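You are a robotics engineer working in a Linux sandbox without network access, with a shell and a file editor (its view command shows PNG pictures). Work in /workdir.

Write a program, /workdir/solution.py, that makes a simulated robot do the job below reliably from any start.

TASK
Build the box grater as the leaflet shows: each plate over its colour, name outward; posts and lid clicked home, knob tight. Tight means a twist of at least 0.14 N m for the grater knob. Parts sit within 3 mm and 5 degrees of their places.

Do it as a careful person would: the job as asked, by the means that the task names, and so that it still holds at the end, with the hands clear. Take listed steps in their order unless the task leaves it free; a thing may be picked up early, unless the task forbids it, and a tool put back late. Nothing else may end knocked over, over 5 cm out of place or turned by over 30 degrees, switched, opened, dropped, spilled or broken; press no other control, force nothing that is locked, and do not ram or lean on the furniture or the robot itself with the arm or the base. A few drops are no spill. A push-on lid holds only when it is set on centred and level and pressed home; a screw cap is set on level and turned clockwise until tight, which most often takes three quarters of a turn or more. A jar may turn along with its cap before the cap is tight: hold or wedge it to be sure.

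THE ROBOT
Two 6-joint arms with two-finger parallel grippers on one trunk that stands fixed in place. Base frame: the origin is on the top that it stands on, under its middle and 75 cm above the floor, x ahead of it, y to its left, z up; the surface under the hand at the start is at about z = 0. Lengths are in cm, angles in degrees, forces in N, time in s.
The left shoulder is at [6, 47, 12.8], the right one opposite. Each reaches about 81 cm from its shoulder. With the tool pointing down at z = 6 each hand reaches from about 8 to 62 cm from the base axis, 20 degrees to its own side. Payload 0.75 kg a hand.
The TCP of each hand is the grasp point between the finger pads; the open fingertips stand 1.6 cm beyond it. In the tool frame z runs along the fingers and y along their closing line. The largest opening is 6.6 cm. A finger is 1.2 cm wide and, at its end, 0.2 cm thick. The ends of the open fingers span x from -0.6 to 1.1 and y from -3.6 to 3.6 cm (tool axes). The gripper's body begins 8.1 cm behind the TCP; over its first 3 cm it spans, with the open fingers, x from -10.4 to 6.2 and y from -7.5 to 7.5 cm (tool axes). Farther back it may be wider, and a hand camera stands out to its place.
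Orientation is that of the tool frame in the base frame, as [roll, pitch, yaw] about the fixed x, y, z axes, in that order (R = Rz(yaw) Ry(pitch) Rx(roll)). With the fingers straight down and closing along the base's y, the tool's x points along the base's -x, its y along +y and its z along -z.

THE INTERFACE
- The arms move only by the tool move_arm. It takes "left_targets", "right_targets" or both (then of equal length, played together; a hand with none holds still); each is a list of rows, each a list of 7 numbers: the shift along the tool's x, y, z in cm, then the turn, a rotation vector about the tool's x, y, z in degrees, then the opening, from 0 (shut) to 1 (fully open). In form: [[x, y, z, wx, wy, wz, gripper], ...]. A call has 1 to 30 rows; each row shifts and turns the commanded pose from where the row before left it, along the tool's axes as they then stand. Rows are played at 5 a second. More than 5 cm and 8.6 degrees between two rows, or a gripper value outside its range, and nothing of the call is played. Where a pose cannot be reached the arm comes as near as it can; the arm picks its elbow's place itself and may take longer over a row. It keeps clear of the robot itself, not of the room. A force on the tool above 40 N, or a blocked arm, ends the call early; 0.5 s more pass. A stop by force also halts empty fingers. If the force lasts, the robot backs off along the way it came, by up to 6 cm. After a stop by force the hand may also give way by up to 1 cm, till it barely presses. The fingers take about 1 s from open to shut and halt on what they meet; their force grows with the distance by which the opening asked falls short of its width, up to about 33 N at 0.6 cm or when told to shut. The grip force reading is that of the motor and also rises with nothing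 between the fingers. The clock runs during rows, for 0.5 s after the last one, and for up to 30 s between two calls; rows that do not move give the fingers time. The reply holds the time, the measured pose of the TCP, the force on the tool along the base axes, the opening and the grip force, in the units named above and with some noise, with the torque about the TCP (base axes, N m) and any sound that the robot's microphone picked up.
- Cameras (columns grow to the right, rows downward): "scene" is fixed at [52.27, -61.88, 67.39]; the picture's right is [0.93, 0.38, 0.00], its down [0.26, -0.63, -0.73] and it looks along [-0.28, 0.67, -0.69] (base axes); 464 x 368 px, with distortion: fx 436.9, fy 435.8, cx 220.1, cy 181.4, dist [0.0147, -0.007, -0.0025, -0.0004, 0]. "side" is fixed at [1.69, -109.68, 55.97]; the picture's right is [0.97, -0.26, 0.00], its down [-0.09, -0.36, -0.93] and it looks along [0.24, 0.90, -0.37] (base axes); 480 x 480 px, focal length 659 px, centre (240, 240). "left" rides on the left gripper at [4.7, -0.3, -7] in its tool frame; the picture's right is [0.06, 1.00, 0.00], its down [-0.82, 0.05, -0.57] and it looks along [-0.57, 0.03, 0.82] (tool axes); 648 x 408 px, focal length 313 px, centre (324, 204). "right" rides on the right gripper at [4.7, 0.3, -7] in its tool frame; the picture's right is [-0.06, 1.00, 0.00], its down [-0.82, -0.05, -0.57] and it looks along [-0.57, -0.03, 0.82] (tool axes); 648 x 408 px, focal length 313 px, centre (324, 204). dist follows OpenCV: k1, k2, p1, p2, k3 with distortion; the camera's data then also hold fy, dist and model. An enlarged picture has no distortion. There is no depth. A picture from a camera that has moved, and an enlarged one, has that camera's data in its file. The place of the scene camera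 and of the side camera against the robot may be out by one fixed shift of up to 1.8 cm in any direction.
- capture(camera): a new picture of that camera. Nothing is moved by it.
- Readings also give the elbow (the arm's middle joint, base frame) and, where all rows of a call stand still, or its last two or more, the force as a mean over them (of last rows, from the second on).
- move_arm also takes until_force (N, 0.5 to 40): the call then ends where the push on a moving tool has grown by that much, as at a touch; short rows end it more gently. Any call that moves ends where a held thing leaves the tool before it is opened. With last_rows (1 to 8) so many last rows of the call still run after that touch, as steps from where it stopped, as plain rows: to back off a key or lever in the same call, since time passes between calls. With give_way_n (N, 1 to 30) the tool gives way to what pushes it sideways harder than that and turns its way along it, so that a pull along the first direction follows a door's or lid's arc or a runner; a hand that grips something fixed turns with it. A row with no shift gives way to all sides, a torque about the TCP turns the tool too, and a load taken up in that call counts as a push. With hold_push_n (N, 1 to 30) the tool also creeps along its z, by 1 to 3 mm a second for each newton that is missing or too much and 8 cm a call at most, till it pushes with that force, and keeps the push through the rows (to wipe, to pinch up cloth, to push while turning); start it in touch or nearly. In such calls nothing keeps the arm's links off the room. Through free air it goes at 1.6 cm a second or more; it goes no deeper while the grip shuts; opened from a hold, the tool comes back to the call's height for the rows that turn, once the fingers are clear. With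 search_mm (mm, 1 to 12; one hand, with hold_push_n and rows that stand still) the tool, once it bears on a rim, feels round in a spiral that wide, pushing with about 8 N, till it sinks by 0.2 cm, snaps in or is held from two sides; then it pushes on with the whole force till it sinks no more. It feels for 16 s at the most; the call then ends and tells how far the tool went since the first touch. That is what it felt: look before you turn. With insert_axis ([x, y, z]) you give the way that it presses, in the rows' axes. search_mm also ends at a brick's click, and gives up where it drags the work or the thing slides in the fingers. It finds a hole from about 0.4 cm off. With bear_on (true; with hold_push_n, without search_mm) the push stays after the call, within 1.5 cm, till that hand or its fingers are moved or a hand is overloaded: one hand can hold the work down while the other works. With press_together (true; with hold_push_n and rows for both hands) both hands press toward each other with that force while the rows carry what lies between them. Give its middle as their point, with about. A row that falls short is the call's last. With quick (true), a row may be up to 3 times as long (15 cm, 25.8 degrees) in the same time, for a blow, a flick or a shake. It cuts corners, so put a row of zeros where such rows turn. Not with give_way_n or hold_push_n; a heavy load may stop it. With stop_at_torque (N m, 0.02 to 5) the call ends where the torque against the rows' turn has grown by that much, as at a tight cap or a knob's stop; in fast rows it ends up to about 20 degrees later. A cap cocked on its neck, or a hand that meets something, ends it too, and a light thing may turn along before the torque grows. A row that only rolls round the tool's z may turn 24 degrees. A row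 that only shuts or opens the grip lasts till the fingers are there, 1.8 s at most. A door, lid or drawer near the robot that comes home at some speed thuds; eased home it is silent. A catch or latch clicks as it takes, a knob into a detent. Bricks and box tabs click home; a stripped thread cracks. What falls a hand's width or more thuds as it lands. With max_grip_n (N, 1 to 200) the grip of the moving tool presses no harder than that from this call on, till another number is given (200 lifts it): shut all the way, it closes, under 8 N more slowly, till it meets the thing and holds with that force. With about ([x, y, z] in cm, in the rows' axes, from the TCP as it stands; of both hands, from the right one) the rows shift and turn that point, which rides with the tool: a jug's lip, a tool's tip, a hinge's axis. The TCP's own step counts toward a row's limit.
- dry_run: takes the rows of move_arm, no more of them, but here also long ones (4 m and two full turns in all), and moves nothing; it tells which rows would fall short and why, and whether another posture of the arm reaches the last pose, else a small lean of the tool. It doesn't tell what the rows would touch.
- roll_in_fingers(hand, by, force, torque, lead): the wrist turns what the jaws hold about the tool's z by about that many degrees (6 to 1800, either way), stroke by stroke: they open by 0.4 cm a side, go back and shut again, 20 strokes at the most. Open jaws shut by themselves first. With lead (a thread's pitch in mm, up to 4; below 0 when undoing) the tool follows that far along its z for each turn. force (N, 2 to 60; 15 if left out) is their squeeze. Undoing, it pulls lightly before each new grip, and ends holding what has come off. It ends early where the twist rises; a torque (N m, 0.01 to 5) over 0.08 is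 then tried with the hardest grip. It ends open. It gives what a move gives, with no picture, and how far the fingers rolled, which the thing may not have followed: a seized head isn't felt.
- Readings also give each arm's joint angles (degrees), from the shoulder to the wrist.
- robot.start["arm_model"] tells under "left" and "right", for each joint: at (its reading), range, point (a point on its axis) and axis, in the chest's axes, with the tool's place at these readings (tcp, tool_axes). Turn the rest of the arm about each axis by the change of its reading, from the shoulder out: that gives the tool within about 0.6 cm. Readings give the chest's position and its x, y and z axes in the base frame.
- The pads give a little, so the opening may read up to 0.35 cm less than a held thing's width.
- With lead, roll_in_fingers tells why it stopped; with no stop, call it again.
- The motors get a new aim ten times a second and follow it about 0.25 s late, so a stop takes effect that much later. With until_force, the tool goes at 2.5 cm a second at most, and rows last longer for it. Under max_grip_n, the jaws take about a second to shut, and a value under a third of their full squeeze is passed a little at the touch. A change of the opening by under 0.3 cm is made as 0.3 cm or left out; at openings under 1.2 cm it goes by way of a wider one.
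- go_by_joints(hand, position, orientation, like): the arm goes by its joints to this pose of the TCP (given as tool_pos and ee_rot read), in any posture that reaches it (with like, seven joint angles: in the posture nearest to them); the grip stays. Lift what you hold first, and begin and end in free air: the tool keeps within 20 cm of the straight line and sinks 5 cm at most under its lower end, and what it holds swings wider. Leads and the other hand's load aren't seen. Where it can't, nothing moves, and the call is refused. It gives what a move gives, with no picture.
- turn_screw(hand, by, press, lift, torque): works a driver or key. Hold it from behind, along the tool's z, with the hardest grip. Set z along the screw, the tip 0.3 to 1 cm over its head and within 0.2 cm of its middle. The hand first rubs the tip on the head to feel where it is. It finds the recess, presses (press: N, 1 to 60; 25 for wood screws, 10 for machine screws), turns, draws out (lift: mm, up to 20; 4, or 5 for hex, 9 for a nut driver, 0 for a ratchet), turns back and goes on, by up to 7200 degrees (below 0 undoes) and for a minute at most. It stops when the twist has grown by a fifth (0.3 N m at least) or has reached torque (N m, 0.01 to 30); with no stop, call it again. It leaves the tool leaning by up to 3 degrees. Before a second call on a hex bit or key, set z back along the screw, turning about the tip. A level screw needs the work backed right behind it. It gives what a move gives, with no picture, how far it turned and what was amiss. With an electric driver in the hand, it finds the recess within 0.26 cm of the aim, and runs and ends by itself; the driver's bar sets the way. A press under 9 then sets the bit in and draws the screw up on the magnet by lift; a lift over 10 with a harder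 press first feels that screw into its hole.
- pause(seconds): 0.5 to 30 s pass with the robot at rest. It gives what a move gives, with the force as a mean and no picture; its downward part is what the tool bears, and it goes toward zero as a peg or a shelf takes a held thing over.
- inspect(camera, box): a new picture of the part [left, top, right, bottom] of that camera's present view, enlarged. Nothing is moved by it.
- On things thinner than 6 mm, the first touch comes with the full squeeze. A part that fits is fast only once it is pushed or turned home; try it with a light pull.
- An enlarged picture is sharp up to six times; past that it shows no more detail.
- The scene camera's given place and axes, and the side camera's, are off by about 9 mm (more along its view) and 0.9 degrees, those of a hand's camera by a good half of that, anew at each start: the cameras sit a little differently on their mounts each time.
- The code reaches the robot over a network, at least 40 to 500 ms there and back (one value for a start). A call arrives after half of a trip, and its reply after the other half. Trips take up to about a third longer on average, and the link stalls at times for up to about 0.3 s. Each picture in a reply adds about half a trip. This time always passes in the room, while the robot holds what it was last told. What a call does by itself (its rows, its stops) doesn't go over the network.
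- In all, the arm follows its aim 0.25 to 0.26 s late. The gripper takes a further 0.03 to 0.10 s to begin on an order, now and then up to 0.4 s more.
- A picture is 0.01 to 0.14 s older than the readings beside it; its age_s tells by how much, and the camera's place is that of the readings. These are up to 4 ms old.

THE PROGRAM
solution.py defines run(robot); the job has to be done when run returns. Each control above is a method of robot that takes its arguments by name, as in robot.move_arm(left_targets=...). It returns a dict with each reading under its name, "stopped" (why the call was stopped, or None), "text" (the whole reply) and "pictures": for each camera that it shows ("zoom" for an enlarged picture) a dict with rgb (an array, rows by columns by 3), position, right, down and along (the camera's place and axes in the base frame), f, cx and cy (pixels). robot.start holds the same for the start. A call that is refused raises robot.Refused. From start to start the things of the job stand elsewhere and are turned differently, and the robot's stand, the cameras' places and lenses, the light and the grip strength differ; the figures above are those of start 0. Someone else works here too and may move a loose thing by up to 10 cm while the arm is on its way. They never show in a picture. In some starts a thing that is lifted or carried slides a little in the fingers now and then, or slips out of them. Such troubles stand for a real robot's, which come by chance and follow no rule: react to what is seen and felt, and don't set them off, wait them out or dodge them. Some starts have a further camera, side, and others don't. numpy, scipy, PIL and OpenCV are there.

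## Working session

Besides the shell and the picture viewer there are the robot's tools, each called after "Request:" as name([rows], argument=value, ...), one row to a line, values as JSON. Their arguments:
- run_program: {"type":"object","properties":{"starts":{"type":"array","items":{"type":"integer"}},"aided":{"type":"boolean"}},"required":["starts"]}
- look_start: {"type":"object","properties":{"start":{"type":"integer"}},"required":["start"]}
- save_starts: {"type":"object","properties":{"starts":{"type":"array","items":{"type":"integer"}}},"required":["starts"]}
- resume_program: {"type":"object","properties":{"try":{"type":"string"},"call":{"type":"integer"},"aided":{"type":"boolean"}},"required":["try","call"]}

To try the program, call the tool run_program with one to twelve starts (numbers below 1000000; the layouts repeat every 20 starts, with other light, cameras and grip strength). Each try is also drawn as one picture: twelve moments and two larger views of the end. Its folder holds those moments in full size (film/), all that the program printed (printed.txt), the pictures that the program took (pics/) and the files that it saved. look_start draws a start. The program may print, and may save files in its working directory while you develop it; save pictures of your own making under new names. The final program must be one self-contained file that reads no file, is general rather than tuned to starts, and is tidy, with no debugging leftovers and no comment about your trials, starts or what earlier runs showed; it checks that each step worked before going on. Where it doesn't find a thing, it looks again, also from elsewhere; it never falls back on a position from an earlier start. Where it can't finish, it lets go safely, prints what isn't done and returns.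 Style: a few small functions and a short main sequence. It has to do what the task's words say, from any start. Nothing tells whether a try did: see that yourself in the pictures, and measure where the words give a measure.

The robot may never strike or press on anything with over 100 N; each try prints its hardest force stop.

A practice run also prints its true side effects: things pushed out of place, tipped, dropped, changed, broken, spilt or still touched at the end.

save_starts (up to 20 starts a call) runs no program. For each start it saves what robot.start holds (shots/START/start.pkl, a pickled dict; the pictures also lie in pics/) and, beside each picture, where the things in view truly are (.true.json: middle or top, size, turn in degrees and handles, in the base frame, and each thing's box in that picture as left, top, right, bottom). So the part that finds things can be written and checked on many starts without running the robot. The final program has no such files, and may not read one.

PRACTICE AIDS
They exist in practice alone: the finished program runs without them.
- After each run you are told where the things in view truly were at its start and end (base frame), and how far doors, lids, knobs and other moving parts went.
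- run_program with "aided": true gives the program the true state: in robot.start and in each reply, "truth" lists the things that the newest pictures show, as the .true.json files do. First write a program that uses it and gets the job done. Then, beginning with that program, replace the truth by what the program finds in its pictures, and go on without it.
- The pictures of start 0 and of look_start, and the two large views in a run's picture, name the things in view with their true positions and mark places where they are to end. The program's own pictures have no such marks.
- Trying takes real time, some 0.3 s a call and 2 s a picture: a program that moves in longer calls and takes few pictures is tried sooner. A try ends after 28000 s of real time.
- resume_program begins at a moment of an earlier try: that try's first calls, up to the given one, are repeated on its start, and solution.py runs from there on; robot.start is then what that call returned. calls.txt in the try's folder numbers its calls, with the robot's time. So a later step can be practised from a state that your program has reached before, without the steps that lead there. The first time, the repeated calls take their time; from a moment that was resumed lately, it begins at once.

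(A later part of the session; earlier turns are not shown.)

Request:
run_program(starts=[2,9,3,0])

```text
start 2: the program crashed; ended at 269 s after 106 calls; force stops 0; side effects: none; picture: runs/040_start2/film.png
truly, at the start (base frame, cm): grater base middle [26.0, -7.0, 1.5], turned -90.0 degrees; coarse grating plate middle [32.6, -26.5, 7.3], turned -87.0 degrees; medium grating plate middle [20.6, -27.2, 7.3], turned -87.0 degrees; fine grating plate middle [38.5, -26.2, 7.3], turned -87.0 degrees; zest grating plate middle [26.6, -26.8, 7.3], turned -87.0 degrees; grooved post middle [38.0, 22.1, 8.8], turned -90.0 degrees; grooved post middle [38.0, 17.1, 8.8], turned -90.0 degrees; grooved post middle [38.0, 12.1, 8.8], turned -90.0 degrees; grooved post middle [38.0, 7.1, 8.8], turned -90.0 degrees; grater lid middle [24.5, 10.6, 3.0], turned -90.0 degrees; grater knob middle [11.6, 32.8, 1.9], turned -150.0 degrees; grater frame board middle [29.5, 14.6, 1.4], turned -90.0 degrees; grater plate board middle [30.1, -30.6, 1.4], turned -87.0 degrees; grater leaflet middle [56.5, -4.1, 13.3], turned -89.0 degrees; checked towel middle [59.1, 40.4, 1.9], its own corners [[55.2, 50.6, 0.1], [49.8, 41.1, 0.1], [66.9, 35.1, 1.0], [67.2, 38.5, 0.1]], 22% lying open
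truly, at the end (base frame, cm): grater base middle [26.0, -7.0, 1.5], turned -90.0 degrees; coarse grating plate middle [32.6, -26.5, 7.3], turned -87.0 degrees; medium grating plate middle [20.6, -27.2, 7.3], turned -87.0 degrees; fine grating plate middle [38.5, -26.2, 7.3], turned -87.0 degrees; zest grating plate middle [26.6, -26.8, 7.3], turned -87.0 degrees; grooved post middle [38.0, 22.1, 8.8], turned -90.0 degrees; grooved post middle [38.0, 17.1, 8.8], turned -90.0 degrees; grooved post middle [38.0, 12.1, 8.8], turned -90.0 degrees; grooved post middle [38.0, 7.1, 8.8], turned -90.0 degrees; grater lid middle [24.5, 10.6, 3.0], turned -90.0 degrees; grater knob middle [11.6, 32.8, 1.9], turned -150.0 degrees; grater plate board middle [30.1, -30.6, 1.4], turned -87.0 degrees; grater frame board middle [29.5, 14.6, 1.4], turned -90.0 degrees; grater leaflet middle [56.5, -4.1, 13.3], turned -89.0 degrees
[56 157s] TROUBLE survey  Trouble('the knob is not to be found')
[80 210s] TROUBLE survey  Trouble('the knob is not to be found')
[106 269s] TROUBLE survey  Trouble('the knob is not to be found')
[106 269s] END real 374 cpu 94
Traceback (most recent call last):
  File "solution.py", line 1222, in run
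    try: _run(_Robot(robot))
         ~~~~^^^^^^^^^^^^^^^
  File "solution.py", line 1119, in run
    posts, plates, lid, knob = attempt(cell, survey)
                               ~~~~~~~^^^^^^^^^^^^^^
  File "solution.py", line 1188, in attempt
    _RESULTS[_N['step']] = _attempt(cell, wrapped, *args); return _RESULTS[_N['step']]
                           ~~~~~~~~^^^^^^^^^^^^^^^^^^^^^^
  File "solution.py", line 1113, in attempt
    raise Trouble(reason)
<run_path>.Trouble: the knob is not to be found

start 9: the program ran to its end; ended at 1201 s after 635 calls; force stops 0; side effects: none; picture: runs/040_start9/film.png
truly, at the start (base frame, cm): grater base middle [26.0, -12.0, 1.5], turned -90.0 degrees; coarse grating plate middle [32.2, -29.6, 7.3], turned -90.0 degrees; medium grating plate middle [20.2, -29.6, 7.3], turned -90.0 degrees; fine grating plate middle [38.2, -29.6, 7.3], turned -90.0 degrees; zest grating plate middle [26.2, -29.6, 7.3], turned -90.0 degrees; grooved post middle [36.6, 16.4, 8.8], turned -94.0 degrees; grooved post middle [36.3, 11.5, 8.8], turned -94.0 degrees; grooved post middle [36.0, 6.5, 8.8], turned -94.0 degrees; grooved post middle [35.6, 1.5, 8.8], turned -94.0 degrees; grater lid middle [16.4, 17.5, 2.8], turned -108.0 degrees; grater knob middle [27.8, 15.5, 2.7], turned -9.0 degrees; grater plate board middle [29.5, -33.6, 1.4], turned -90.0 degrees; grater frame board middle [27.6, 9.5, 1.4], turned -94.0 degrees; grater leaflet middle [56.6, -22.3, 13.3], turned -93.0 degrees
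truly, at the end (base frame, cm): grater base middle [25.4, -10.2, 1.5], turned -111.0 degrees; coarse grating plate middle [21.3, -8.5, 9.5], turned -111.0 degrees; medium grating plate middle [23.7, -14.4, 9.5], turned -21.0 degrees; fine grating plate middle [29.6, -11.8, 9.5], turned 70.0 degrees; zest grating plate middle [27.0, -5.9, 9.5], turned 159.0 degrees; grooved post middle [19.6, -12.8, 9.4], turned -111.0 degrees; grooved post middle [28.0, -16.0, 9.4], turned -111.0 degrees; grooved post middle [22.8, -4.4, 9.4], turned -110.0 degrees; grooved post middle [31.2, -7.6, 9.4], turned -111.0 degrees; grater lid middle [25.4, -10.2, 18.8], turned -21.0 degrees; grater knob middle [25.4, -10.2, 21.7], turned 50.0 degrees; grater plate board middle [29.5, -33.6, 1.4], turned -90.0 degrees; grater leaflet middle [56.6, -22.3, 13.3], turned -93.0 degrees; grater frame board middle [27.9, 9.9, 1.4], turned -94.0 degrees; checked towel middle [59.1, 35.4, 1.9], its own corners [[55.2, 45.6, 0.1], [49.9, 36.1, 0.1], [66.9, 30.1, 1.0], [67.2, 33.5, 0.1]], 22% lying open
[185 415s] TROUBLE install blue plate Trouble('the blue plate does not go in')
[206 448s] TROUBLE install blue plate Trouble('the blue plate does not go in')
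[317 656s] TROUBLE install red plate Trouble('the red plate does not go in')
[407 814s] TROUBLE install knob Trouble('the knob does not go in')
[635 1200s] END real 1635 cpu 88

start 3: the program crashed; ended at 363 s after 137 calls; force stops 1, the hardest at 40 N; side effects: gr post1 is still touched; picture: runs/040_start3/film.png
truly, at the start (base frame, cm): grater base middle [31.0, -7.0, 1.5], turned -90.0 degrees; coarse grating plate middle [39.7, -25.8, 7.3], turned -90.0 degrees; medium grating plate middle [27.7, -25.8, 7.3], turned -90.0 degrees; fine grating plate middle [45.7, -25.9, 7.3], turned -90.0 degrees; zest grating plate middle [33.7, -25.8, 7.3], turned -90.0 degrees; grooved post middle [43.0, 22.1, 8.8], turned -90.0 degrees; grooved post middle [43.0, 17.1, 8.8], turned -90.0 degrees; grooved post middle [43.0, 12.1, 8.8], turned -90.0 degrees; grooved post middle [43.0, 7.1, 8.8], turned -90.0 degrees; grater lid middle [29.5, 10.6, 3.0], turned -90.0 degrees; grater knob middle [42.9, 33.5, 1.9], turned 43.0 degrees; grater frame board middle [34.5, 14.6, 1.4], turned -90.0 degrees; grater plate board middle [36.9, -29.8, 1.4], turned -90.0 degrees; grater leaflet middle [61.6, -9.2, 13.3], turned -89.0 degrees
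truly, at the end (base frame, cm): grater base middle [25.3, 29.6, 27.0], turned -22.0 degrees; coarse grating plate middle [39.7, -25.8, 7.3], turned -90.0 degrees; medium grating plate middle [27.7, -25.8, 7.3], turned -90.0 degrees; fine grating plate middle [45.7, -25.9, 7.3], turned -90.0 degrees; zest grating plate middle [33.7, -25.8, 7.3], turned -90.0 degrees; grooved post middle [29.5, 22.6, 33.0], turned -22.0 degrees; grooved post middle [33.0, 30.9, 33.4], turned -22.0 degrees; grooved post middle [43.0, 12.1, 8.8], turned -90.0 degrees; grooved post middle [43.0, 7.1, 8.8], turned -90.0 degrees; grater lid middle [29.5, 10.6, 3.0], turned -90.0 degrees; grater knob middle [42.9, 33.5, 1.9], turned 43.0 degrees; grater plate board middle [36.9, -29.8, 1.4], turned -90.0 degrees; grater frame board middle [34.5, 14.6, 1.4], turned -90.0 degrees; grater leaflet middle [61.6, -9.2, 13.3], turned -89.0 degrees; checked towel middle [64.1, 40.4, 1.9], its own corners [[60.2, 50.6, 0.1], [54.9, 41.1, 0.1], [71.9, 35.1, 1.0], [72.2, 38.5, 0.1]], 22% lying open; salt mill middle [69.0, -60.0, 9.0], turned -90.0 degrees
[106 266s] TROUBLE install post Trouble('stopped in row 4 (left hand): the force on the tool passed its limit at 40 N (the readings are from after the stop); the commanded pose is now the meas
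[115 281s] TROUBLE install post Trouble('the base is not where it was')
[137 363s] TROUBLE in recover Trouble('the base is not to be found')
[137 363s] END real 549 cpu 105
Traceback (most recent call last):
  File "solution.py", line 1222, in run
    try: _run(_Robot(robot))
         ~~~~^^^^^^^^^^^^^^^
  File "solution.py", line 1121, in run
    attempt(cell, install, post, pose([x, y, 1.4]), POST_SITE)
    ~~~~~~~^^^^^^^^^^^^^^^^^^^^^^^^^^^^^^^^^^^^^^^^^^^^^^^^^^^
  File "solution.py", line 1188, in attempt
    _RESULTS[_N['step']] = _attempt(cell, wrapped, *args); return _RESULTS[_N['step']]
                           ~~~~~~~~^^^^^^^^^^^^^^^^^^^^^^
  File "solution.py", line 1113, in attempt
    raise Trouble(reason)
<run_path>.Trouble: the base is not to be found

start 0: the program crashed; ended at 157 s after 56 calls; force stops 0; side effects: none; picture: runs/040_start0/film.png
truly, at the start (base frame, cm): grater base middle [31.0, -12.0, 1.5], turned -90.0 degrees; coarse grating plate middle [37.2, -29.6, 7.3], turned -90.0 degrees; medium grating plate middle [25.2, -29.6, 7.3], turned -90.0 degrees; fine grating plate middle [43.2, -29.6, 7.3], turned -90.0 degrees; zest grating plate middle [31.2, -29.6, 7.3], turned -90.0 degrees; grooved post middle [43.6, 16.3, 8.8], turned -89.0 degrees; grooved post middle [43.7, 11.3, 8.8], turned -89.0 degrees; grooved post middle [43.8, 6.3, 8.8], turned -89.0 degrees; grooved post middle [43.9, 1.3, 8.8], turned -89.0 degrees; grater lid middle [31.6, 9.8, 3.0], turned -3.0 degrees; grater knob middle [35.6, 26.7, 1.9], turned 64.0 degrees; grater frame board middle [35.2, 8.6, 1.4], turned -89.0 degrees; grater plate board middle [34.5, -33.6, 1.4], turned -90.0 degrees; grater leaflet middle [61.0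, -13.1, 13.3], turned -91.0 degrees
truly, at the end (base frame, cm): grater base middle [31.0, -12.0, 1.5], turned -90.0 degrees; coarse grating plate middle [37.2, -29.6, 7.3], turned -90.0 degrees; medium grating plate middle [25.2, -29.6, 7.3], turned -90.0 degrees; fine grating plate middle [43.2, -29.6, 7.3], turned -90.0 degrees; zest grating plate middle [31.2, -29.6, 7.3], turned -90.0 degrees; grooved post middle [43.6, 16.4, 8.8], turned -89.0 degrees; grooved post middle [43.7, 11.3, 8.8], turned -89.0 degrees; grooved post middle [43.8, 6.3, 8.8], turned -89.0 degrees; grooved post middle [43.9, 1.3, 8.8], turned -89.0 degrees; grater lid middle [31.6, 9.8, 3.0], turned -3.0 degrees; grater knob middle [35.6, 26.7, 1.9], turned 64.0 degrees; grater plate board middle [34.5, -33.6, 1.4], turned -90.0 degrees; grater frame board middle [35.2, 8.6, 1.4], turned -89.0 degrees; grater leaflet middle [61.0, -13.1, 13.3], turned -91.0 degrees
[54 151s] TROUBLE install post Trouble('the post is not where it was')
[56 156s] TROUBLE install post ValueError('max() iterable argument is empty')
[56 156s] END real 234 cpu 66
Traceback (most recent call last):
  File "solution.py", line 1222, in run
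    try: _run(_Robot(robot))
         ~~~~^^^^^^^^^^^^^^^
  File "solution.py", line 1121, in run
    attempt(cell, install, post, pose([x, y, 1.4]), POST_SITE)
    ~~~~~~~^^^^^^^^^^^^^^^^^^^^^^^^^^^^^^^^^^^^^^^^^^^^^^^^^^^
  File "solution.py", line 1188, in attempt
    _RESULTS[_N['step']] = _attempt(cell, wrapped, *args); return _RESULTS[_N['step']]
                           ~~~~~~~~^^^^^^^^^^^^^^^^^^^^^^
  File "solution.py", line 1110, in attempt
    return step(cell, *args)
  File "solution.py", line 1185, in wrapped
    try: return step(cell, *args)
                ~~~~^^^^^^^^^^^^^
  File "solution.py", line 1036, in install
    arm = fetch(cell, part, way)
  File "solution.py", line 919, in fetch
    search(cell, [part], part.spot)
    ~~~~~~^^^^^^^^^^^^^^^^^^^^^^^^^
  File "solution.py", line 760, in search
    part.T = find(cell, part, view, spot)
             ~~~~^^^^^^^^^^^^^^^^^^^^^^^^
  File "solution.py", line 1167, in find
    t = _tm.process_time(); T = _find(cell, part, view, spot)
                                ~~~~~^^^^^^^^^^^^^^^^^^^^^^^^
  File "solution.py", line 726, in find
    score, k = max((f.share * min(1, f.count / 20) * tint(part, view, f.T), k) for k, f in enumerate(fits))
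               ~~~^^^^^^^^^^^^^^^^^^^^^^^^^^^^^^^^^^^^^^^^^^^^^^^^^^^^^^^^^^^^^^^^^^^^^^^^^^^^^^^^^^^^^^^^^
ValueError: max() iterable argument is empty
```

```bash
cd /workdir; echo; grep -A40 'STEP 2' runs/040_start2/log.txt | cut -c1-190 | head -24; echo; grep -A100 'STEP 2' runs/040_start0/log.txt | cut -c1-190; echo; grep -A100 'STEP 3' runs/040_start3/log.txt | cut -c1-330 | head -42
```

```text
[30 92s] STEP 2 survey 
[32 101s]   find post rack 14 [28.43 14.95  0.  ] (array([38.48, 14.69, -0.18,  0.11,  0.2 , -0.11]), np.float32(1.0)) 2.8
[34 107s]   fit confirm rack [15] [-0.04 -0.05  0.12 -0.03 -0.15  0.18] 0.97 316 at [38.44 14.64 -0.05]
[34 107s]     tint 1.0
[34 107s]   find lid 14 [28.43 14.95  0.  ] (array([25.11, 10.52,  0.3 , -0.93, -0.1 , 90.13]), np.float32(0.52)) 1.4
[36 112s]   fit confirm lid [16] [-0.    0.09  0.33  0.71 -0.72 -0.01] 0.92 91 at [25.01 10.52  0.63]
[36 112s]     tint 0.69
[38 115s]   find knob 17 [28.43 26.95  0.  ] None 0.7
[40 118s]   find knob 18 [10.43 26.95  0.  ] (array([  11.99,   32.81,    4.11, -179.87,   -0.  ,   -1.23]), np.float32(1.0)) 1.0
[42 123s]   find knob 19 [46.43 26.95  0.  ] None 0.9
[44 127s]   find knob 20 [28.43 44.95  0.  ] (array([13.06, 34.73,  0.69,  3.16, -1.2 ,  0.  ]), np.float32(0.53)) 0.9
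[46 132s]   fit confirm knob [21] [-0.58 -0.29 -0.41  2.23  1.36  0.  ] 0.54 50 at [12.49 34.47  0.26]
[48 138s]   find knob 22 [28.43  8.95  0.  ] None 0.8
[50 143s]   find knob 23 [15.71 39.67  0.  ] (array([ 12.16,  33.3 ,   4.71, 177.43,   0.  ,  -0.74]), np.float32(0.64)) 0.8
[52 148s]   find knob 24 [41.16 39.67  0.  ] None 0.8
[54 153s]   find knob 25 [15.71 14.22  0.  ] None 0.8
[56 157s]   find knob 26 [41.16 14.22  0.  ] None 0.7
[56 157s] TROUBLE survey  Trouble('the knob is not to be found')
[58 160s]   find post rack 27 [28.43 14.95  0.  ] (array([38.43, 14.72, -0.15,  0.17,  0.19, -0.04]), np.float32(1.0)) 3.0
[60 166s]   fit confirm rack [28] [ 0.   -0.11  0.07 -0.11 -0.11  0.11] 0.97 316 at [38.43 14.61 -0.07]
[60 166s]     tint 1.0
[60 166s]   find lid 27 [28.43 14.95  0.  ] (array([25.13, 10.5 ,  0.21, -1.19, -0.05, 90.11]), np.float32(0.59)) 1.3
[62 171s]   fit confirm lid [29] [ 0.01  0.12  0.37  0.86 -0.83  0.04] 0.91 91 at [25.01 10.52  0.58]
[62 171s]     tint 0.59

[30 96s] STEP 2 survey 
[32 104s]   find post rack 14 [32.59 10.19  0.  ] (array([43.24,  9.19, -0.15, -0.11, -0.16,  1.75]), np.float32(0.91)) 2.5
[34 110s]   fit confirm rack [15] [-0.03 -0.18  0.04  0.09  0.23  0.22] 0.98 314 at [43.21  9.01 -0.11]
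[34 110s]     tint 0.83
[34 110s]   find lid 14 [32.59 10.19  0.  ] (array([31.01, 10.17,  0.92,  0.85,  0.46, 87.22]), np.float32(0.97)) 1.4
[36 115s]   fit confirm lid [16] [-0.3  -0.15 -0.5   0.11  0.39 -0.13] 0.97 92 at [31.14  9.86  0.41]
[36 115s]     tint 0.88
[38 118s]   find knob 17 [32.59 22.19  0.  ] (array([34.73, 27.01,  0.48, -0.88, -0.96, -0.  ]), np.float32(1.0)) 0.9
[40 122s]   fit confirm knob [18] [ 0.01  0.13 -0.2   1.22  1.04 -0.  ] 0.96 46 at [34.75 27.14  0.28]
[40 122s]     tint 1.0
[43 127s]   find blue plate 19 [ 32.59 -29.81   0.  ] (array([  44.51,  -28.9 ,    0.55,   10.7 ,    1.32, -176.95]), np.float32(0.91)) 1.1
[45 132s]   fit confirm plate [20] [-0.47 -0.77 -0.27 -2.48  1.4   0.36] 0.9 62 at [ 44.97 -28.1    0.35]
[45 132s]     tint 0.86
[45 132s]   name 1.0 [np.float32(0.21), np.float32(0.67)]
[45 132s]   find yellow plate 19 [ 32.59 -29.81   0.  ] (array([  31.8 ,  -29.03,    0.92,    8.31,    2.44, -177.84]), np.float32(0.37)) 1.4
[47 136s]   fit confirm plate [21] [-0.2  -0.6  -0.58 -1.01 -0.37  0.61] 0.95 62 at [ 32.03 -28.41   0.37]
[47 136s]     tint 0.36
[47 136s]   name 1.0 [np.float32(0.31), np.float32(0.83)]
[47 136s]   find red plate 19 [ 32.59 -29.81   0.  ] (array([  38.14,  -29.  ,    0.43,    6.81,    0.35, -174.85]), np.float32(0.94)) 1.0
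[49 140s]   fit confirm plate [22] [-0.15 -0.63 -0.08 -2.42  0.91 -1.79] 0.94 62 at [ 38.24 -28.35   0.36]
[49 140s]     tint 0.91
[49 140s]   name 1.0 [np.float32(0.23), np.float32(0.87)]
[49 140s]   find orange plate 19 [ 32.59 -29.81   0.  ] (array([  25.54,  -29.09,    0.7 ,    5.92,    1.55, -178.98]), np.float32(0.76)) 1.1
[51 144s]   fit confirm plate [23] [-0.29 -0.21 -0.08 -1.34  1.09  1.11] 0.9 63 at [ 25.83 -28.87   0.65]
[51 144s]     tint 0.92
[51 144s]   name 1.0 [np.float32(0.35), np.float32(0.83)]
[51 144s] STEP 3 install post
[52 147s]  take post left z [ 0.03 -0.77 -0.64] x [-0.02  0.64 -0.77]
[54 151s]   fit confirm post [24] [-0.21  0.13  0.06  0.97  0.29 -2.95] 1.0 46 at [42.75 16.63  0.86]
[54 151s]     tint 0.14
[54 151s] TROUBLE install post Trouble('the post is not where it was')
[56 156s] TROUBLE install post ValueError('max() iterable argument is empty')
[56 156s] END real 234 cpu 66

[51 147s] STEP 3 install post
[52 150s]  take post left z [-0.   -0.82 -0.57] x [ 0.    0.57 -0.82]
[54 155s]   fit confirm post [24] [-0.08  0.05  0.04  1.78 -0.01  1.57] 1.0 55 at [42.96 22.12  0.84]
[54 155s]     tint 0.43
[58 162s]   gap 1.71
[60 164s]   fit measure post [25] [-0.    0.03  0.    0.04  0.15 -0.01] 1.0 20 at [43.03 22.02  3.9 ]
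[60 164s]   fit measure post [25] [-0.01  0.04  0.    0.08  0.2  -0.1 ] 1.0 20 at [43.03 22.04  3.9 ]
[64 174s]   fit measure post [26] [-0.01 -0.1   0.   -0.72  0.08  0.01] 1.0 20 at [ 26.22 -11.82   4.08]
[64 174s]   fit measure post [26] [-0.01 -0.16 -0.   -1.26  0.12  0.09] 1.0 20 at [ 26.21 -11.87   4.08]
[66 178s]   fit watch base [27] [-0.01  0.03  0.02 -0.02 -0.14 -0.01] 1.0 60 at [30.95 -7.05  0.02]
[68 184s]   fit watch base [28] [-0.01  0.01 -0.05  0.05  0.08 -0.12] 1.0 44 at [30.95 -7.07 -0.05]
[68 184s]   fit align post [27, 28] [ 0.16  0.04 -0.18 -1.56 -0.56  0.01] 1.0 50 at [ 26.38 -11.77   3.9 ]
[72 194s]   push [-0.   -0.03  0.29 -0.4  -0.07 -0.01] -6.0 z 1.59
[73 196s]   push [-0.02 -0.02  0.23 -0.1  -0.3  -0.29] -12.0 z 1.53
[74 198s]   push [-0.06 -0.08  0.19 -0.41  0.34  0.13] -18.0 z 1.49
[75 199s]    ! ['heard: snap'] None
[75 199s]   push [-0.03  0.07  0.01  0.2  -0.18 -0.25] -24.0 z 1.31
[78 205s] STEP 4 install post
[79 210s]  take post left z [-0.   -0.82 -0.57] x [ 0.    0.57 -0.82]
[81 217s]   fit confirm post [29] [-0.11  0.07  0.08  1.64  0.04  0.65] 1.0 46 at [42.92 17.14  0.88]
[81 217s]     tint 0.58
[85 224s]   gap 1.69
[87 226s]   fit measure post [30] [-0.02 -0.09 -0.   -0.08 -0.01  0.01] 1.0 20 at [42.8  17.03  3.77]
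[87 226s]   fit measure post [30] [-0.02 -0.12 -0.   -0.17 -0.01  0.08] 1.0 20 at [42.8  17.01  3.76]
[90 235s]   fit measure post [31] [-0.02 -0.33  0.   -2.99 -0.22  0.02] 1.0 20 at [ 35.56 -11.76   3.9 ]
[90 235s]   fit measure post [31] [-0.05 -0.89  0.03 -8.13  0.05  0.13] 1.0 23 at [ 35.53 -12.33   3.92]
[92 238s]   fit watch grater [32] [ 0.04  0.02  0.02  0.17 -0.18 -0.18] 1.0 48 at [30.99 -7.03  0.02]
[94 243s]   fit watch grater [33] [ 0.04  0.02  0.   -0.05  0.01 -0.2 ] 1.0 93 at [31.   -7.03  0.  ]
[94 243s]   fit align post [32, 33] [ 0.2  -0.   -0.54 -2.59 -0.32  0.34] 1.0 54 at [ 35.76 -11.79   3.36]
[102 260s]   push [ 0.    0.11  0.26 -0.06 -0.12 -0.22] -6.0 z 1.56
[103 261s]   push [ 0.04 -0.01  0.21  0.04 -0.06  0.  ] -12.0 z 1.51
[104 263s]   push [ 0.   -0.04  0.19 -0.17  0.32  0.15] -18.0 z 1.49
[105 265s]   push [ 0.04  0.    0.17  0.14 -0.25  0.03] -24.0 z 1.47
[106 266s]    ! ['heard: snap', 'stops so far: 1, the hardest at 40 N', 'stopped in row 4 (left hand): the force on the tool passed its limit at 40 N (the readings are from after the stop); the commanded pose is now the measured one'] stopped in row 4 (left hand): the force on the tool passed its limit at 40 N (the readings are 
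[106 266s] TROUBLE install post Trouble('stopped in row 4 (left hand): the force on the tool passed its limit at 40 N (the readings are from after the stop); the commanded pose is now the meas
[107 267s]    ! ['stops so far: 1, the hardest at 40 N'] None
[108 270s]    ! ['stops so far: 1, the hardest at 40 N'] None
[109 270s]   fit measure post [34] [-0.13 -0.24 -0.03 -1.41 -0.84  0.23] 1.0 24 at [ 35.24 -11.17   2.52]
[109 270s]   fit measure post [34] [-0.07 -0.66 -0.28 -6.42 -1.23  1.23] 1.0 24 at [ 35.3  -11.58   2.26]
[110 272s]    ! ['stops so far: 1, the hardest at 40 N'] None
[111 272s]   fit measure post [35] [-0.02 -0.31 -0.01 -2.4  -0.01  0.11] 1.0 24 at [ 35.4  -11.74   3.79]
[111 272s]   fit measure post [35] [-0.08 -0.95 -0.12 -6.6   0.41  0.14] 1.0 23 at [ 35.33 -12.38   3.68]
```

```bash
cd /workdir; grep -A400 'STEP 5' runs/040_start9/log.txt | grep -v tint | cut -c1-170 | grep -v 'watch' | awk '!(/measure/ && ++c%2==0)' | sed -n '28,140p'
```

```text
[171 390s]   fit measure plate [50] [-0.04 -0.17 -0.3  -0.84  0.18 -0.48] 1.0 31 at [ 29.78 -11.12  18.06]
[175 400s]   fit align plate [51, 52] [-0.05 -0.03 -0.09  0.89 -0.09 -0.21] 1.0 40 at [ 29.73 -11.15  17.97]
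[178 405s]   push [ 0.04 -0.02  0.55  0.51 -0.37 -0.12] -0.5 z 17.15
[184 414s]   push [ 0.09  0.05  0.6   0.84 -0.45  0.05] -0.5 z 17.2
[185 415s] TROUBLE install blue plate Trouble('the blue plate does not go in')
[187 417s]   fit measure plate [53] [ 0.05  0.03  0.03 -1.06  0.11  0.07] 1.0 31 at [ 29.88 -11.21  20.41]
[189 419s]   fit measure plate [54] [ 0.   -0.   -0.   -0.03 -0.01 -0.01] 1.0 32 at [ 29.99 -11.31  18.38]
[193 429s]   fit align plate [55, 56] [-0.11 -0.13  0.02  0.66  0.03 -0.01] 1.0 40 at [ 29.87 -11.44  18.4 ]
[202 442s]   push [ 0.09  0.17  0.78  1.14 -0.67  0.21] -0.5 z 17.38
[205 446s]   push [ 0.08  0.18  0.75  1.22 -0.56  0.02] -0.5 z 17.35
[206 448s] TROUBLE install blue plate Trouble('the blue plate does not go in')
[208 450s]   fit measure plate [57] [ 0.11  0.13 -0.   -0.54 -0.03  0.16] 1.0 31 at [ 30.17 -11.07  20.38]
[210 452s]   fit measure plate [58] [-0.    0.04 -0.02  0.09 -0.01 -0.06] 1.0 31 at [ 29.89 -11.3   18.39]
[214 462s]   fit align plate [59, 60] [-0.05 -0.01  0.06  0.87 -0.13 -0.25] 1.0 41 at [ 29.84 -11.31  18.46]
[217 467s]   push [-0.02  0.03  0.13  0.    0.06  0.08] -0.5 z 16.73
[218 468s]   push [-0.04  0.04  0.01 -0.09  0.18 -0.06] -0.0 z 15.41
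[219 470s]   push [-0.03  0.    0.08 -0.05  0.11 -0.1 ] -0.0 z 13.48
[220 472s]   push [-0.08 -0.05  0.07  0.07  0.05 -0.27] -0.0 z 10.47
[221 474s]   push [-0.11  0.    0.11 -0.03  0.32 -0.13] -0.0 z 7.51
[222 476s]   push [-0.06 -0.02  0.1  -0.13 -0.01 -0.1 ] -0.0 z 4.5
[223 478s]   push [-0.13  0.03  0.34  0.06  0.27  0.2 ] -2.0 z 3.14
[226 482s] STEP 8 install orange plate
[227 486s]  take orange plate right z [ 0.07 -0.25 -0.97] x [ 0.    0.97 -0.25]
[230 495s]   fit confirm plate [61] [ 0.37 -0.05  0.06 -0.3  -1.33 -0.22] 0.97 30 at [ 20.01 -29.     0.9 ]
[235 503s]   gap 1.09
[237 505s]   fit measure plate [62] [-0.14  0.22  0.03  0.53  0.02 -0.33] 1.0 32 at [ 20.01 -29.07   3.89]
[240 513s]   fit measure plate [63] [-0.15 -0.12  0.01 -0.68  0.71 -0.24] 1.0 32 at [ 24.98 -15.8   18.41]
[244 521s]   fit align plate [64, 65] [ 0.29  0.1  -0.05  0.91 -0.7  -0.71] 1.0 31 at [ 25.08 -16.09  18.36]
[247 526s]   push [-0.    0.   -0.18 -0.02 -0.   -0.12] -0.5 z 16.42
[248 528s]   push [ 0.03  0.03 -0.09  0.08 -0.09 -0.17] -0.0 z 15.31
[249 529s]   push [ 0.05  0.03 -0.13  0.07 -0.09 -0.3 ] -0.0 z 13.27
[250 531s]   push [ 0.01  0.03 -0.1   0.07  0.1  -0.48] -0.0 z 10.3
[251 533s]   push [ 0.07  0.02 -0.13  0.13 -0.09 -0.26] -0.0 z 7.27
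[252 535s]   push [ 0.01  0.04  0.    0.19  0.08 -0.12] -0.0 z 4.4
[253 537s]   push [-0.09  0.05  0.22  0.13  0.15 -0.34] -2.0 z 3.02
[256 542s] STEP 9 install yellow plate
[257 546s]  take yellow plate right z [ 0.08  0.2  -0.98] x [ 0.04 -0.98 -0.19]
[259 551s]   fit confirm plate [66] [ 0.42 -0.15  0.78 -1.08 -1.86 -0.82] 0.97 30 at [ 26.09 -28.62   1.55]
[263 557s]   gap 1.09
[265 559s]   fit measure plate [67] [ 0.17  0.19 -0.33  0.41 -0.44 -0.32] 1.0 31 at [ 26.11 -28.7    4.13]
[268 566s]   fit measure plate [68] [ 0.01  0.49 -0.21  2.43  0.03  0.08] 1.0 29 at [24.73 -6.89 18.15]
[272 576s]   fit align plate [69, 70] [-0.17  0.04 -0.04  0.03  0.3  -0.37] 0.95 38 at [24.69 -7.06 18.11]
[281 590s]   push [-0.12  0.03 -0.25  0.08  0.32 -0.06] -0.5 z 16.35
[282 592s]   push [-0.09  0.05 -0.14  0.11  0.31 -0.1 ] -0.0 z 15.26
[283 594s]   push [-0.05  0.08 -0.03  0.24  0.3  -0.22] -0.0 z 13.37
[284 596s]   push [-0.01  0.02 -0.09  0.09 -0.11 -0.31] -0.0 z 10.31
[285 597s]   push [-0.08 -0.02 -0.07  0.05  0.26 -0.22] -0.0 z 7.33
[286 599s]   push [-0.14 -0.02 -0.08  0.1   0.35  0.04] -0.0 z 4.32
[287 601s]   push [ 0.11 -0.02  0.21 -0.1  -0.12  0.01] -2.0 z 3.01
[290 606s] STEP 10 install red plate
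[291 609s]  take red plate right z [ 0.06  0.19 -0.98] x [ 0.06 -0.98 -0.19]
[293 614s]   fit confirm plate [71] [ 0.62  0.36  0.4   0.45 -1.24 -1.87] 0.97 35 at [ 32.09 -28.84   0.84]
[300 625s]   gap 1.09
[302 627s]   fit measure plate [72] [ 0.13  0.43  0.12  1.76 -0.22 -0.57] 1.0 31 at [ 32.28 -29.2    3.95]
[305 634s]   fit measure plate [73] [ 0.    0.19 -0.51  0.63 -0.04 -0.31] 1.0 29 at [ 20.98 -11.38  17.88]
[309 644s]   fit align plate [74, 75] [ 0.23  0.08 -0.1  -1.22 -0.36  0.1 ] 1.0 43 at [ 20.75 -11.46  17.78]
[312 649s]   push [ 0.05 -0.16  0.7  -1.14  0.39 -0.01] -0.5 z 17.3
[316 655s]   push [ 0.03  0.07  0.51 -0.74  0.42  0.1 ] -0.5 z 17.11
[317 656s] TROUBLE install red plate Trouble('the red plate does not go in')
[319 658s]   fit measure plate [76] [-0.2  -0.16  0.06  0.98  0.26 -0.13] 1.0 29 at [ 21.2  -11.12  20.11]
[321 660s]   fit measure plate [77] [-0.02  0.01  0.01  0.05  0.1  -0.02] 1.0 29 at [ 20.87 -11.38  18.34]
[325 668s]   fit align plate [78, 79] [ 0.13  0.   -0.02 -1.13 -0.13 -0.05] 0.98 43 at [ 20.74 -11.38  18.32]
[330 676s]   push [-0.05  0.01  0.58 -0.44  0.29 -0.04] -0.5 z 17.18
[333 680s]   push [ 0.04  0.05  0.05  0.08  0.01 -0.01] -0.5 z 16.65
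[334 682s]   push [ 0.04  0.05 -0.    0.06  0.09 -0.07] -0.0 z 15.4
[335 684s]   push [0.04 0.07 0.04 0.04 0.07 0.01] -0.0 z 13.44
[336 686s]   push [ 0.04  0.07 -0.01  0.11  0.06  0.18] -0.0 z 10.39
[337 688s]   push [ 0.09  0.1  -0.04  0.   -0.02  0.36] -0.0 z 7.36
[338 690s]   push [ 0.04  0.09 -0.03 -0.07  0.02  0.14] -0.0 z 4.37
[339 691s]   push [ 0.01  0.06  0.24 -0.26  0.13 -0.04] -2.0 z 3.04
[342 696s] STEP 11 install lid
[343 700s]  take lid left z [-0.47  0.14 -0.87] x [ 0.83 -0.27 -0.49]
[345 706s]   fit confirm lid [80] [ 0.07 -0.01  0.07 -1.05  0.01  0.2 ] 0.89 61 at [15.77 17.87  0.64]
[355 721s]   gap 2.49
[357 723s]   fit measure lid [81] [ 0.01  0.29  0.07  1.44 -0.31  0.01] 0.89 57 at [15.25 18.16  2.1 ]
[361 732s]   fit measure lid [82] [ 0.01  0.01  0.01  0.42 -0.19 -0.12] 0.96 57 at [ 24.56 -11.38  17.7 ]
[365 739s]   fit align lid [83, 84] [-0.04 -0.07  0.09 -0.04  0.44  0.52] 0.85 152 at [ 24.6  -11.31  17.78]
[374 753s]   push [ 0.03  0.02  0.34  0.72 -0.08  0.18] -0.5 z 17.04
[375 754s]   push [-0.02  0.08  0.47  0.81  0.09  0.18] -6.0 z 16.97
[376 756s]   push [-0.02  0.08  0.43  0.31 -0.05 -0.02] -12.0 z 16.93
[377 758s]    ! ['heard: snap'] None
[377 758s]   push [-0.03  0.07  0.33  0.7   0.16  0.24] -18.0 z 16.83
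[380 762s] STEP 12 install knob
[381 767s]  take knob left z [-0.7  -0.   -0.71] x [ 0.71 -0.   -0.7 ]
[383 773s]   fit confirm knob [85] [ 0.31 -0.05 -0.23  0.15 -0.02  0.  ] 0.96 47 at [27.09 16.02  0.97]
[387 779s]   gap 4.59
[389 781s]   fit measure knob [86] [-0.11  0.07  0.01 -0.18  0.33 -0.  ] 1.0 50 at [27.03 16.22  2.84]
[392 789s]   fit measure knob [87] [-0.    0.   -0.02 -0.22 -0.1  -0.  ] 1.0 50 at [ 24.94 -11.09  21.16]
[396 798s]   fit align knob [88, 89] [-0.15 -0.1   0.05 -0.75 -0.87  0.28] 0.7 91 at [ 25.01 -11.27  21.21]
[403 808s]   push [-0.03 -0.09  0.39 -0.48  0.35 -0.25] -0.5 z 20.74
[406 812s]   push [ 0.04 -0.    0.71 -0.38  0.79  0.32] -0.5 z 21.06
[407 814s] TROUBLE install knob Trouble('the knob does not go in')
[409 815s]   fit measure knob [90] [ 0.15  0.07 -0.06  0.18  0.72  0.  ] 1.0 50 at [ 25.14 -11.07  23.87]
[411 817s]   fit measure knob [91] [-0.    0.01 -0.    0.1   0.02  0.  ] 1.0 50 at [ 25.12 -11.51  22.05]
[415 828s]   fit align knob [92, 93] [-0.24  0.04 -0.07 -0.   -0.93 -0.  ] 0.82 97 at [ 25.03 -11.75  21.98]
[417 831s]   push [-0.12 -0.    0.26 -0.16  0.58  0.18] -0.5 z 20.61
[418 832s]   push [-0.1  -0.    0.45 -0.1   0.69 -0.01] -4.0 z 20.6
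[421 837s] STEP 13 tighten knob
 -0.08[425 851s]   fit confirm knob [94] [ 0.17  0.25  0.21 -0.02 -0.03 -0.  ] 0.75 28 at [ 25.23 -10.97  20.51]
 0.1 0.11 0.11 0.14 0.13 0.14 0.15 0.1 0.07 0.08 0.1 0.12 0.09 0.09 0.12 0.12 0.11 -0.08[449 891s]   fit confirm knob [95] [-0.07  0.21 -0.07 -0.11  0.02 -0.  ] 0.87 23 a
 0.14 0.14 0.14 0.15 0.15 0.08 0.11 0.15 0.08 0.1 0.1 0.08 0.08 0.12 0.09 0.15 0.11 -0.06[475 933s]   fit confirm knob [96] [-0.1   0.24 -0.04 -0.13 -0.03 -0.  ] 0.91 23 
 0.16 0.09 0.15 0.12 0.07 0.13 0.13 0.17 0.11 0.12 0.12 0.14 0.13 0.11 0.13 0.13 0.09 -0.07[499 972s]   fit confirm knob [97] [-0.1   0.11 -0.1  -0.06 -0.04 -0.  ] 0.91 2
 0.12 0.12 0.15 0.09 0.12 0.08 0.1 0.12 0.11 0.12 0.14 0.1 0.09 0.13 0.12 0.15 0.14 -0.09[527 1018s]   fit confirm knob [98] [-0.09  0.28 -0.07 -0.1  -0.06  0.  ] 0.82 22
 0.11 0.14 0.13 0.13 0.11 0.07 0.13 0.11 0.12 0.14 0.12 0.13 0.15 0.12 0.14 0.15 0.14 -0.06[553 1060s]   fit confirm knob [99] [ 0.03  0.52 -0.09 -0.08 -0.03  0.  ] 0.88 
 0.14 0.12 0.13 0.13 0.13 0.12 0.12 0.12 0.13 0.1 0.1 0.14 0.14 0.13 0.15 0.1 0.08 -0.06[577 1100s]   fit confirm knob [100] [-0.01  0.06 -0.13 -0.08 -0.04 -0.  ] 0.87 23
 0.12 0.12 0.09 0.14 0.13 0.12 0.12 0.15 0.1 0.08 0.11 0.14 0.12 0.09 0.1 0.13 0.12 -0.05[601 1141s]   fit confirm knob [101] [ 0.05  0.01 -0.04 -0.08 -0.02 -0.  ] 0.88 2
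 0.11 0.13 0.13 0.12 0.1 0.13 0.13 0.15 0.11 0.13 0.11 0.08 0.08 0.09 0.07 0.24 0.39 -0.04[627 1183s]   fit confirm knob [102] [ 0.12 -0.08 -0.15 -0.07 -0.04  0.  ] 0.88 
 0.55[635 1200s] END real 1635 cpu 88
```

```bash
cd /workdir; python3 dev/off.py 2 040_start0:24 040_start3:31 32 33
```

```text
(no output)
```

View /workdir/dev/m1.png

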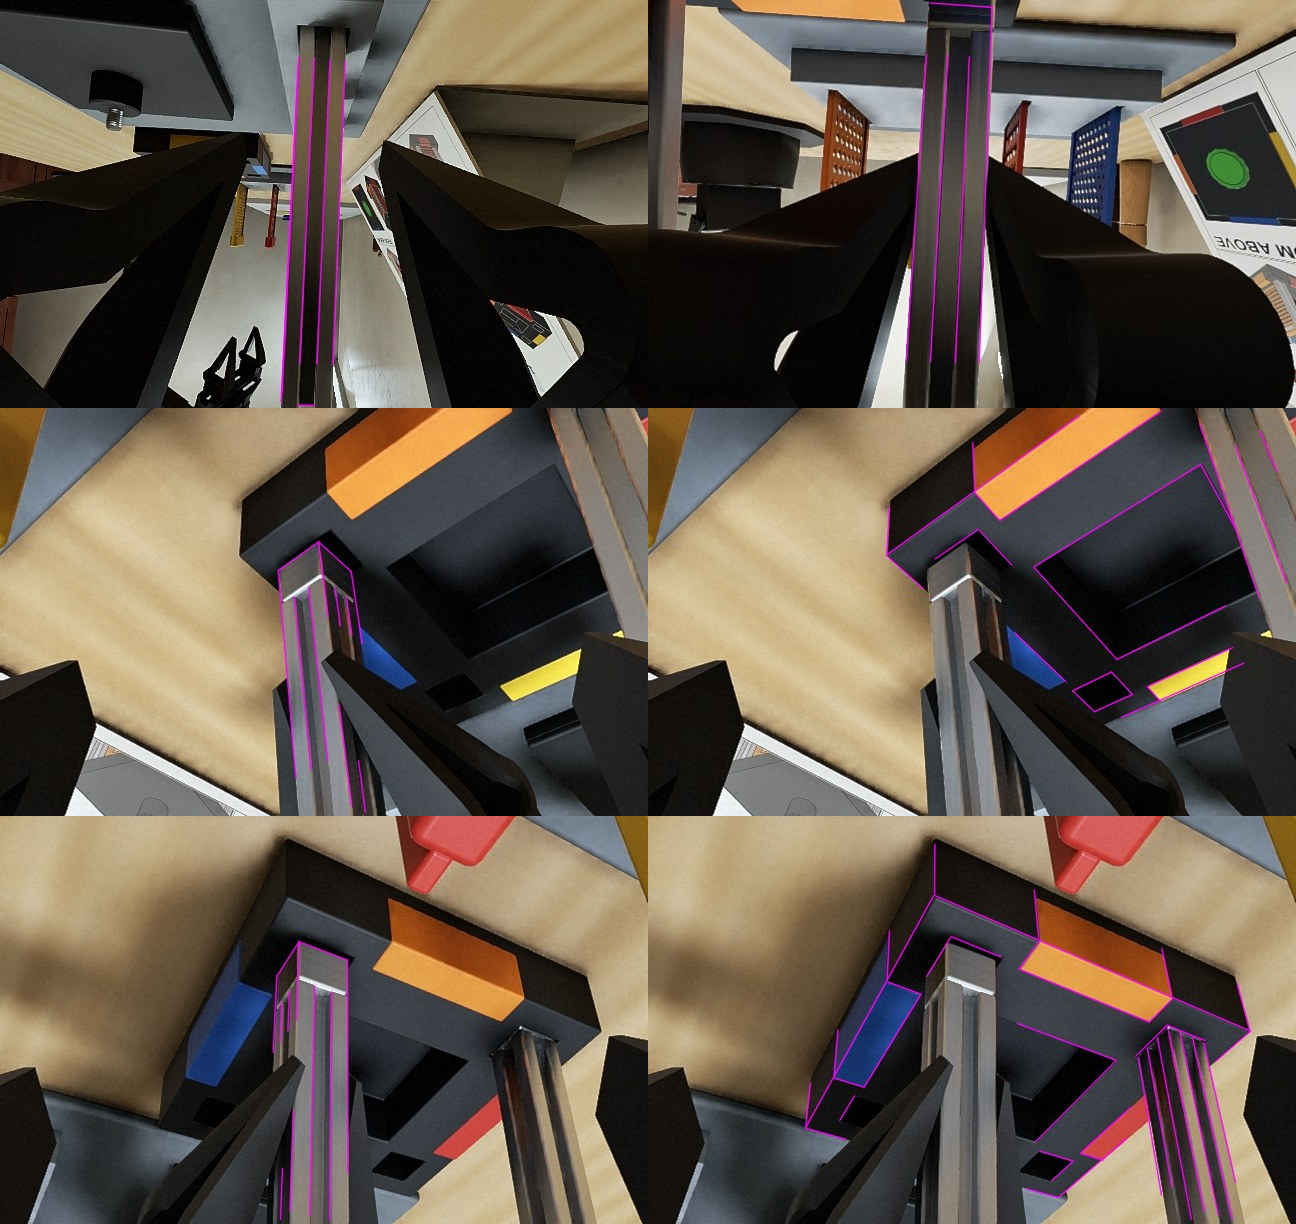

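```bash
cd /workdir; cat runs/029_start1/solution.py | cut -c1-250; grep -v 'fit\|settle\|look' runs/029_start1/printed.txt | cut -c1-150 | head -50; python3 dev/off.py 2 040_start9:50 51 52 55 56 | head
```

```text
import sys; sys.path.insert(0,'/workdir/dev')
from job import *
def run(robot):
    cell,d=restore(robot,'/workdir/runs/028_start1/s4.pkl'); L,R=cell.left,cell.right; B=d['B']; H=d['H']
    def sight():
        S=B@pose([4.5,0,17.4]); R.line(lift(S,1)@inv(H))
        return sight_both(cell,R,FRAME,B,PLATE,Fit(H,doubt([.1,.1,.1,1.5,.7,.5],pose([0,0,12])),1,1),apply(S,corners(1,5,-2,6)),[(60,45,22),(130,45,22)][::way])
    way=1; B,H=sight()
    for phi,y0,y1 in ((0,0,0),(2.5,-.17,.25),(0,0,0),(2.5,-.17,.25)):
        S=B@pose([4.5,0,17.4]); print('PHI',phi)
        def at(y,z): return S@pose([0,3.95+y,z],rot([-phi,0,0]))@pose([0,-3.95,0])@inv(H)
        tip=apply(H,[0,0,0]); out=[]
        for k in range(6):
            for i in range(6):
                R.line(at(y0,.3)); e=untwist(inv(at(y0,.3)@H)@R.T@H)
                if abs(e[0])<.07 and abs(e[1])<.08 and e[2]>-.2: break
            R.guide([(at(y0,-.1),Z,1),(at(y1,-.9),Z,1)],tip,rest=False); x=untwist(inv(at(0,0)@H)@R.T@H)
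            print(i,e[:3],'->',x,R.force)
            R.line(at(0,.5),step=.7)
        way=-way; B,H=sight()
PHI 0
5 [0.15 0.05 0.08] -> [ 0.04  0.02 -0.82  0.11  0.03  0.23] [6.8 7.5 5.1]
1 [-0.07 -0.06 -0.09] -> [ 0.02 -0.02 -0.84 -0.08  0.03 -0.08] [6.3 6.9 4.8]
3 [0.01 0.06 0.23] -> [ 0.04 -0.05 -0.9   0.01 -0.17  0.  ] [7.7 7.9 5.7]
0 [ 0.05 -0.05 -0.03] -> [ 0.02 -0.04 -0.85 -0.09 -0.06  0.21] [6.9 8.3 3.9]
0 [ 0.06 -0.06  0.01] -> [ 0.   -0.04 -0.94 -0.08  0.03 -0.07] [8.3 6.6 5.4]
1 [ 0.03 -0.02  0.07] -> [ 0.03 -0.01 -0.93  0.01 -0.07 -0.08] [7.1 8.6 4.5]
PHI 2.5
0 [-0.06 -0.04  0.21] -> [ 0.13  0.17 -0.98 -0.4  -0.15 -0.24] [ 1.3 -0.4  3.7]
3 [0.07 0.06 0.01] -> [ 0.12  0.18 -1.36 -0.4   0.24 -0.06] [4.  2.5 4.4]
2 [-0.06 -0.05 -0.  ] -> [ 0.05  0.14 -1.38 -0.3   0.23  0.05] [-0.3 -1.1 -0.9]
1 [-0.    0.02  0.03] -> [ 0.15  0.2  -1.01 -0.2   0.04 -0.1 ] [2.1 0.8 4.5]
2 [-0.02 -0.08  0.06] -> [ 0.08  0.2  -1.02  0.    0.13 -0.08] [ 2.1 -0.2  2.9]
1 [ 0.06 -0.07  0.01] -> [-0.2   0.95 -0.77  0.58 -0.53  0.62] [ 5.2  7.  10.5]
PHI 0
0 [-0.03 -0.01 -0.  ] -> [-0.1   0.   -0.51  0.52 -0.26 -0.1 ] [6.8 7.5 7.1]
2 [ 0.02  0.02 -0.  ] -> [-0.03  0.05 -0.5   0.5  -0.45  0.27] [2.2 3.7 2.1]
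3 [ 0.04 -0.02 -0.06] -> [-0.06 -0.07 -0.51  0.32 -0.25 -0.  ] [6.8 8.  7.1]
1 [ 0.   -0.02  0.05] -> [ 0.06  0.09 -0.52  0.41 -0.35  0.08] [6.5 6.  7.1]
3 [ 0.02 -0.07  0.13] -> [ 0.09  0.15 -0.56  0.31 -0.25  0.19] [6.  7.6 7.3]
1 [ 0.02  0.03 -0.01] -> [ 0.01  0.07 -0.54  0.41 -0.25  0.2 ] [6.7 8.4 6.6]
PHI 2.5
1 [-0.06  0.   -0.19] -> [ 0.16  0.4  -0.98  0.14 -0.13  0.04] [2.9 2.6 6.2]
1 [0.07 0.04 0.18] -> [ 0.14  0.34 -1.05  0.04  0.08 -0.02] [4.2 4.4 6.6]
0 [ 0.04 -0.   -0.1 ] -> [ 0.    0.5  -1.15 -0.05  0.07  0.18] [5.7 6.  7.8]
5 [0.01 0.07 0.14] -> [ 0.08  0.37 -1.17 -0.06  0.08 -0.02] [4.8 4.2 5.7]
4 [ 0.    0.07 -0.03] -> [ 0.11  0.2  -0.94 -0.15  0.09 -0.13] [-1.3 -1.7 -0.3]
3 [-0.04 -0.06 -0.04] -> [ 0.07  0.55 -1.3  -0.06 -0.03  0.07] [4.4 5.8 6.2]
```

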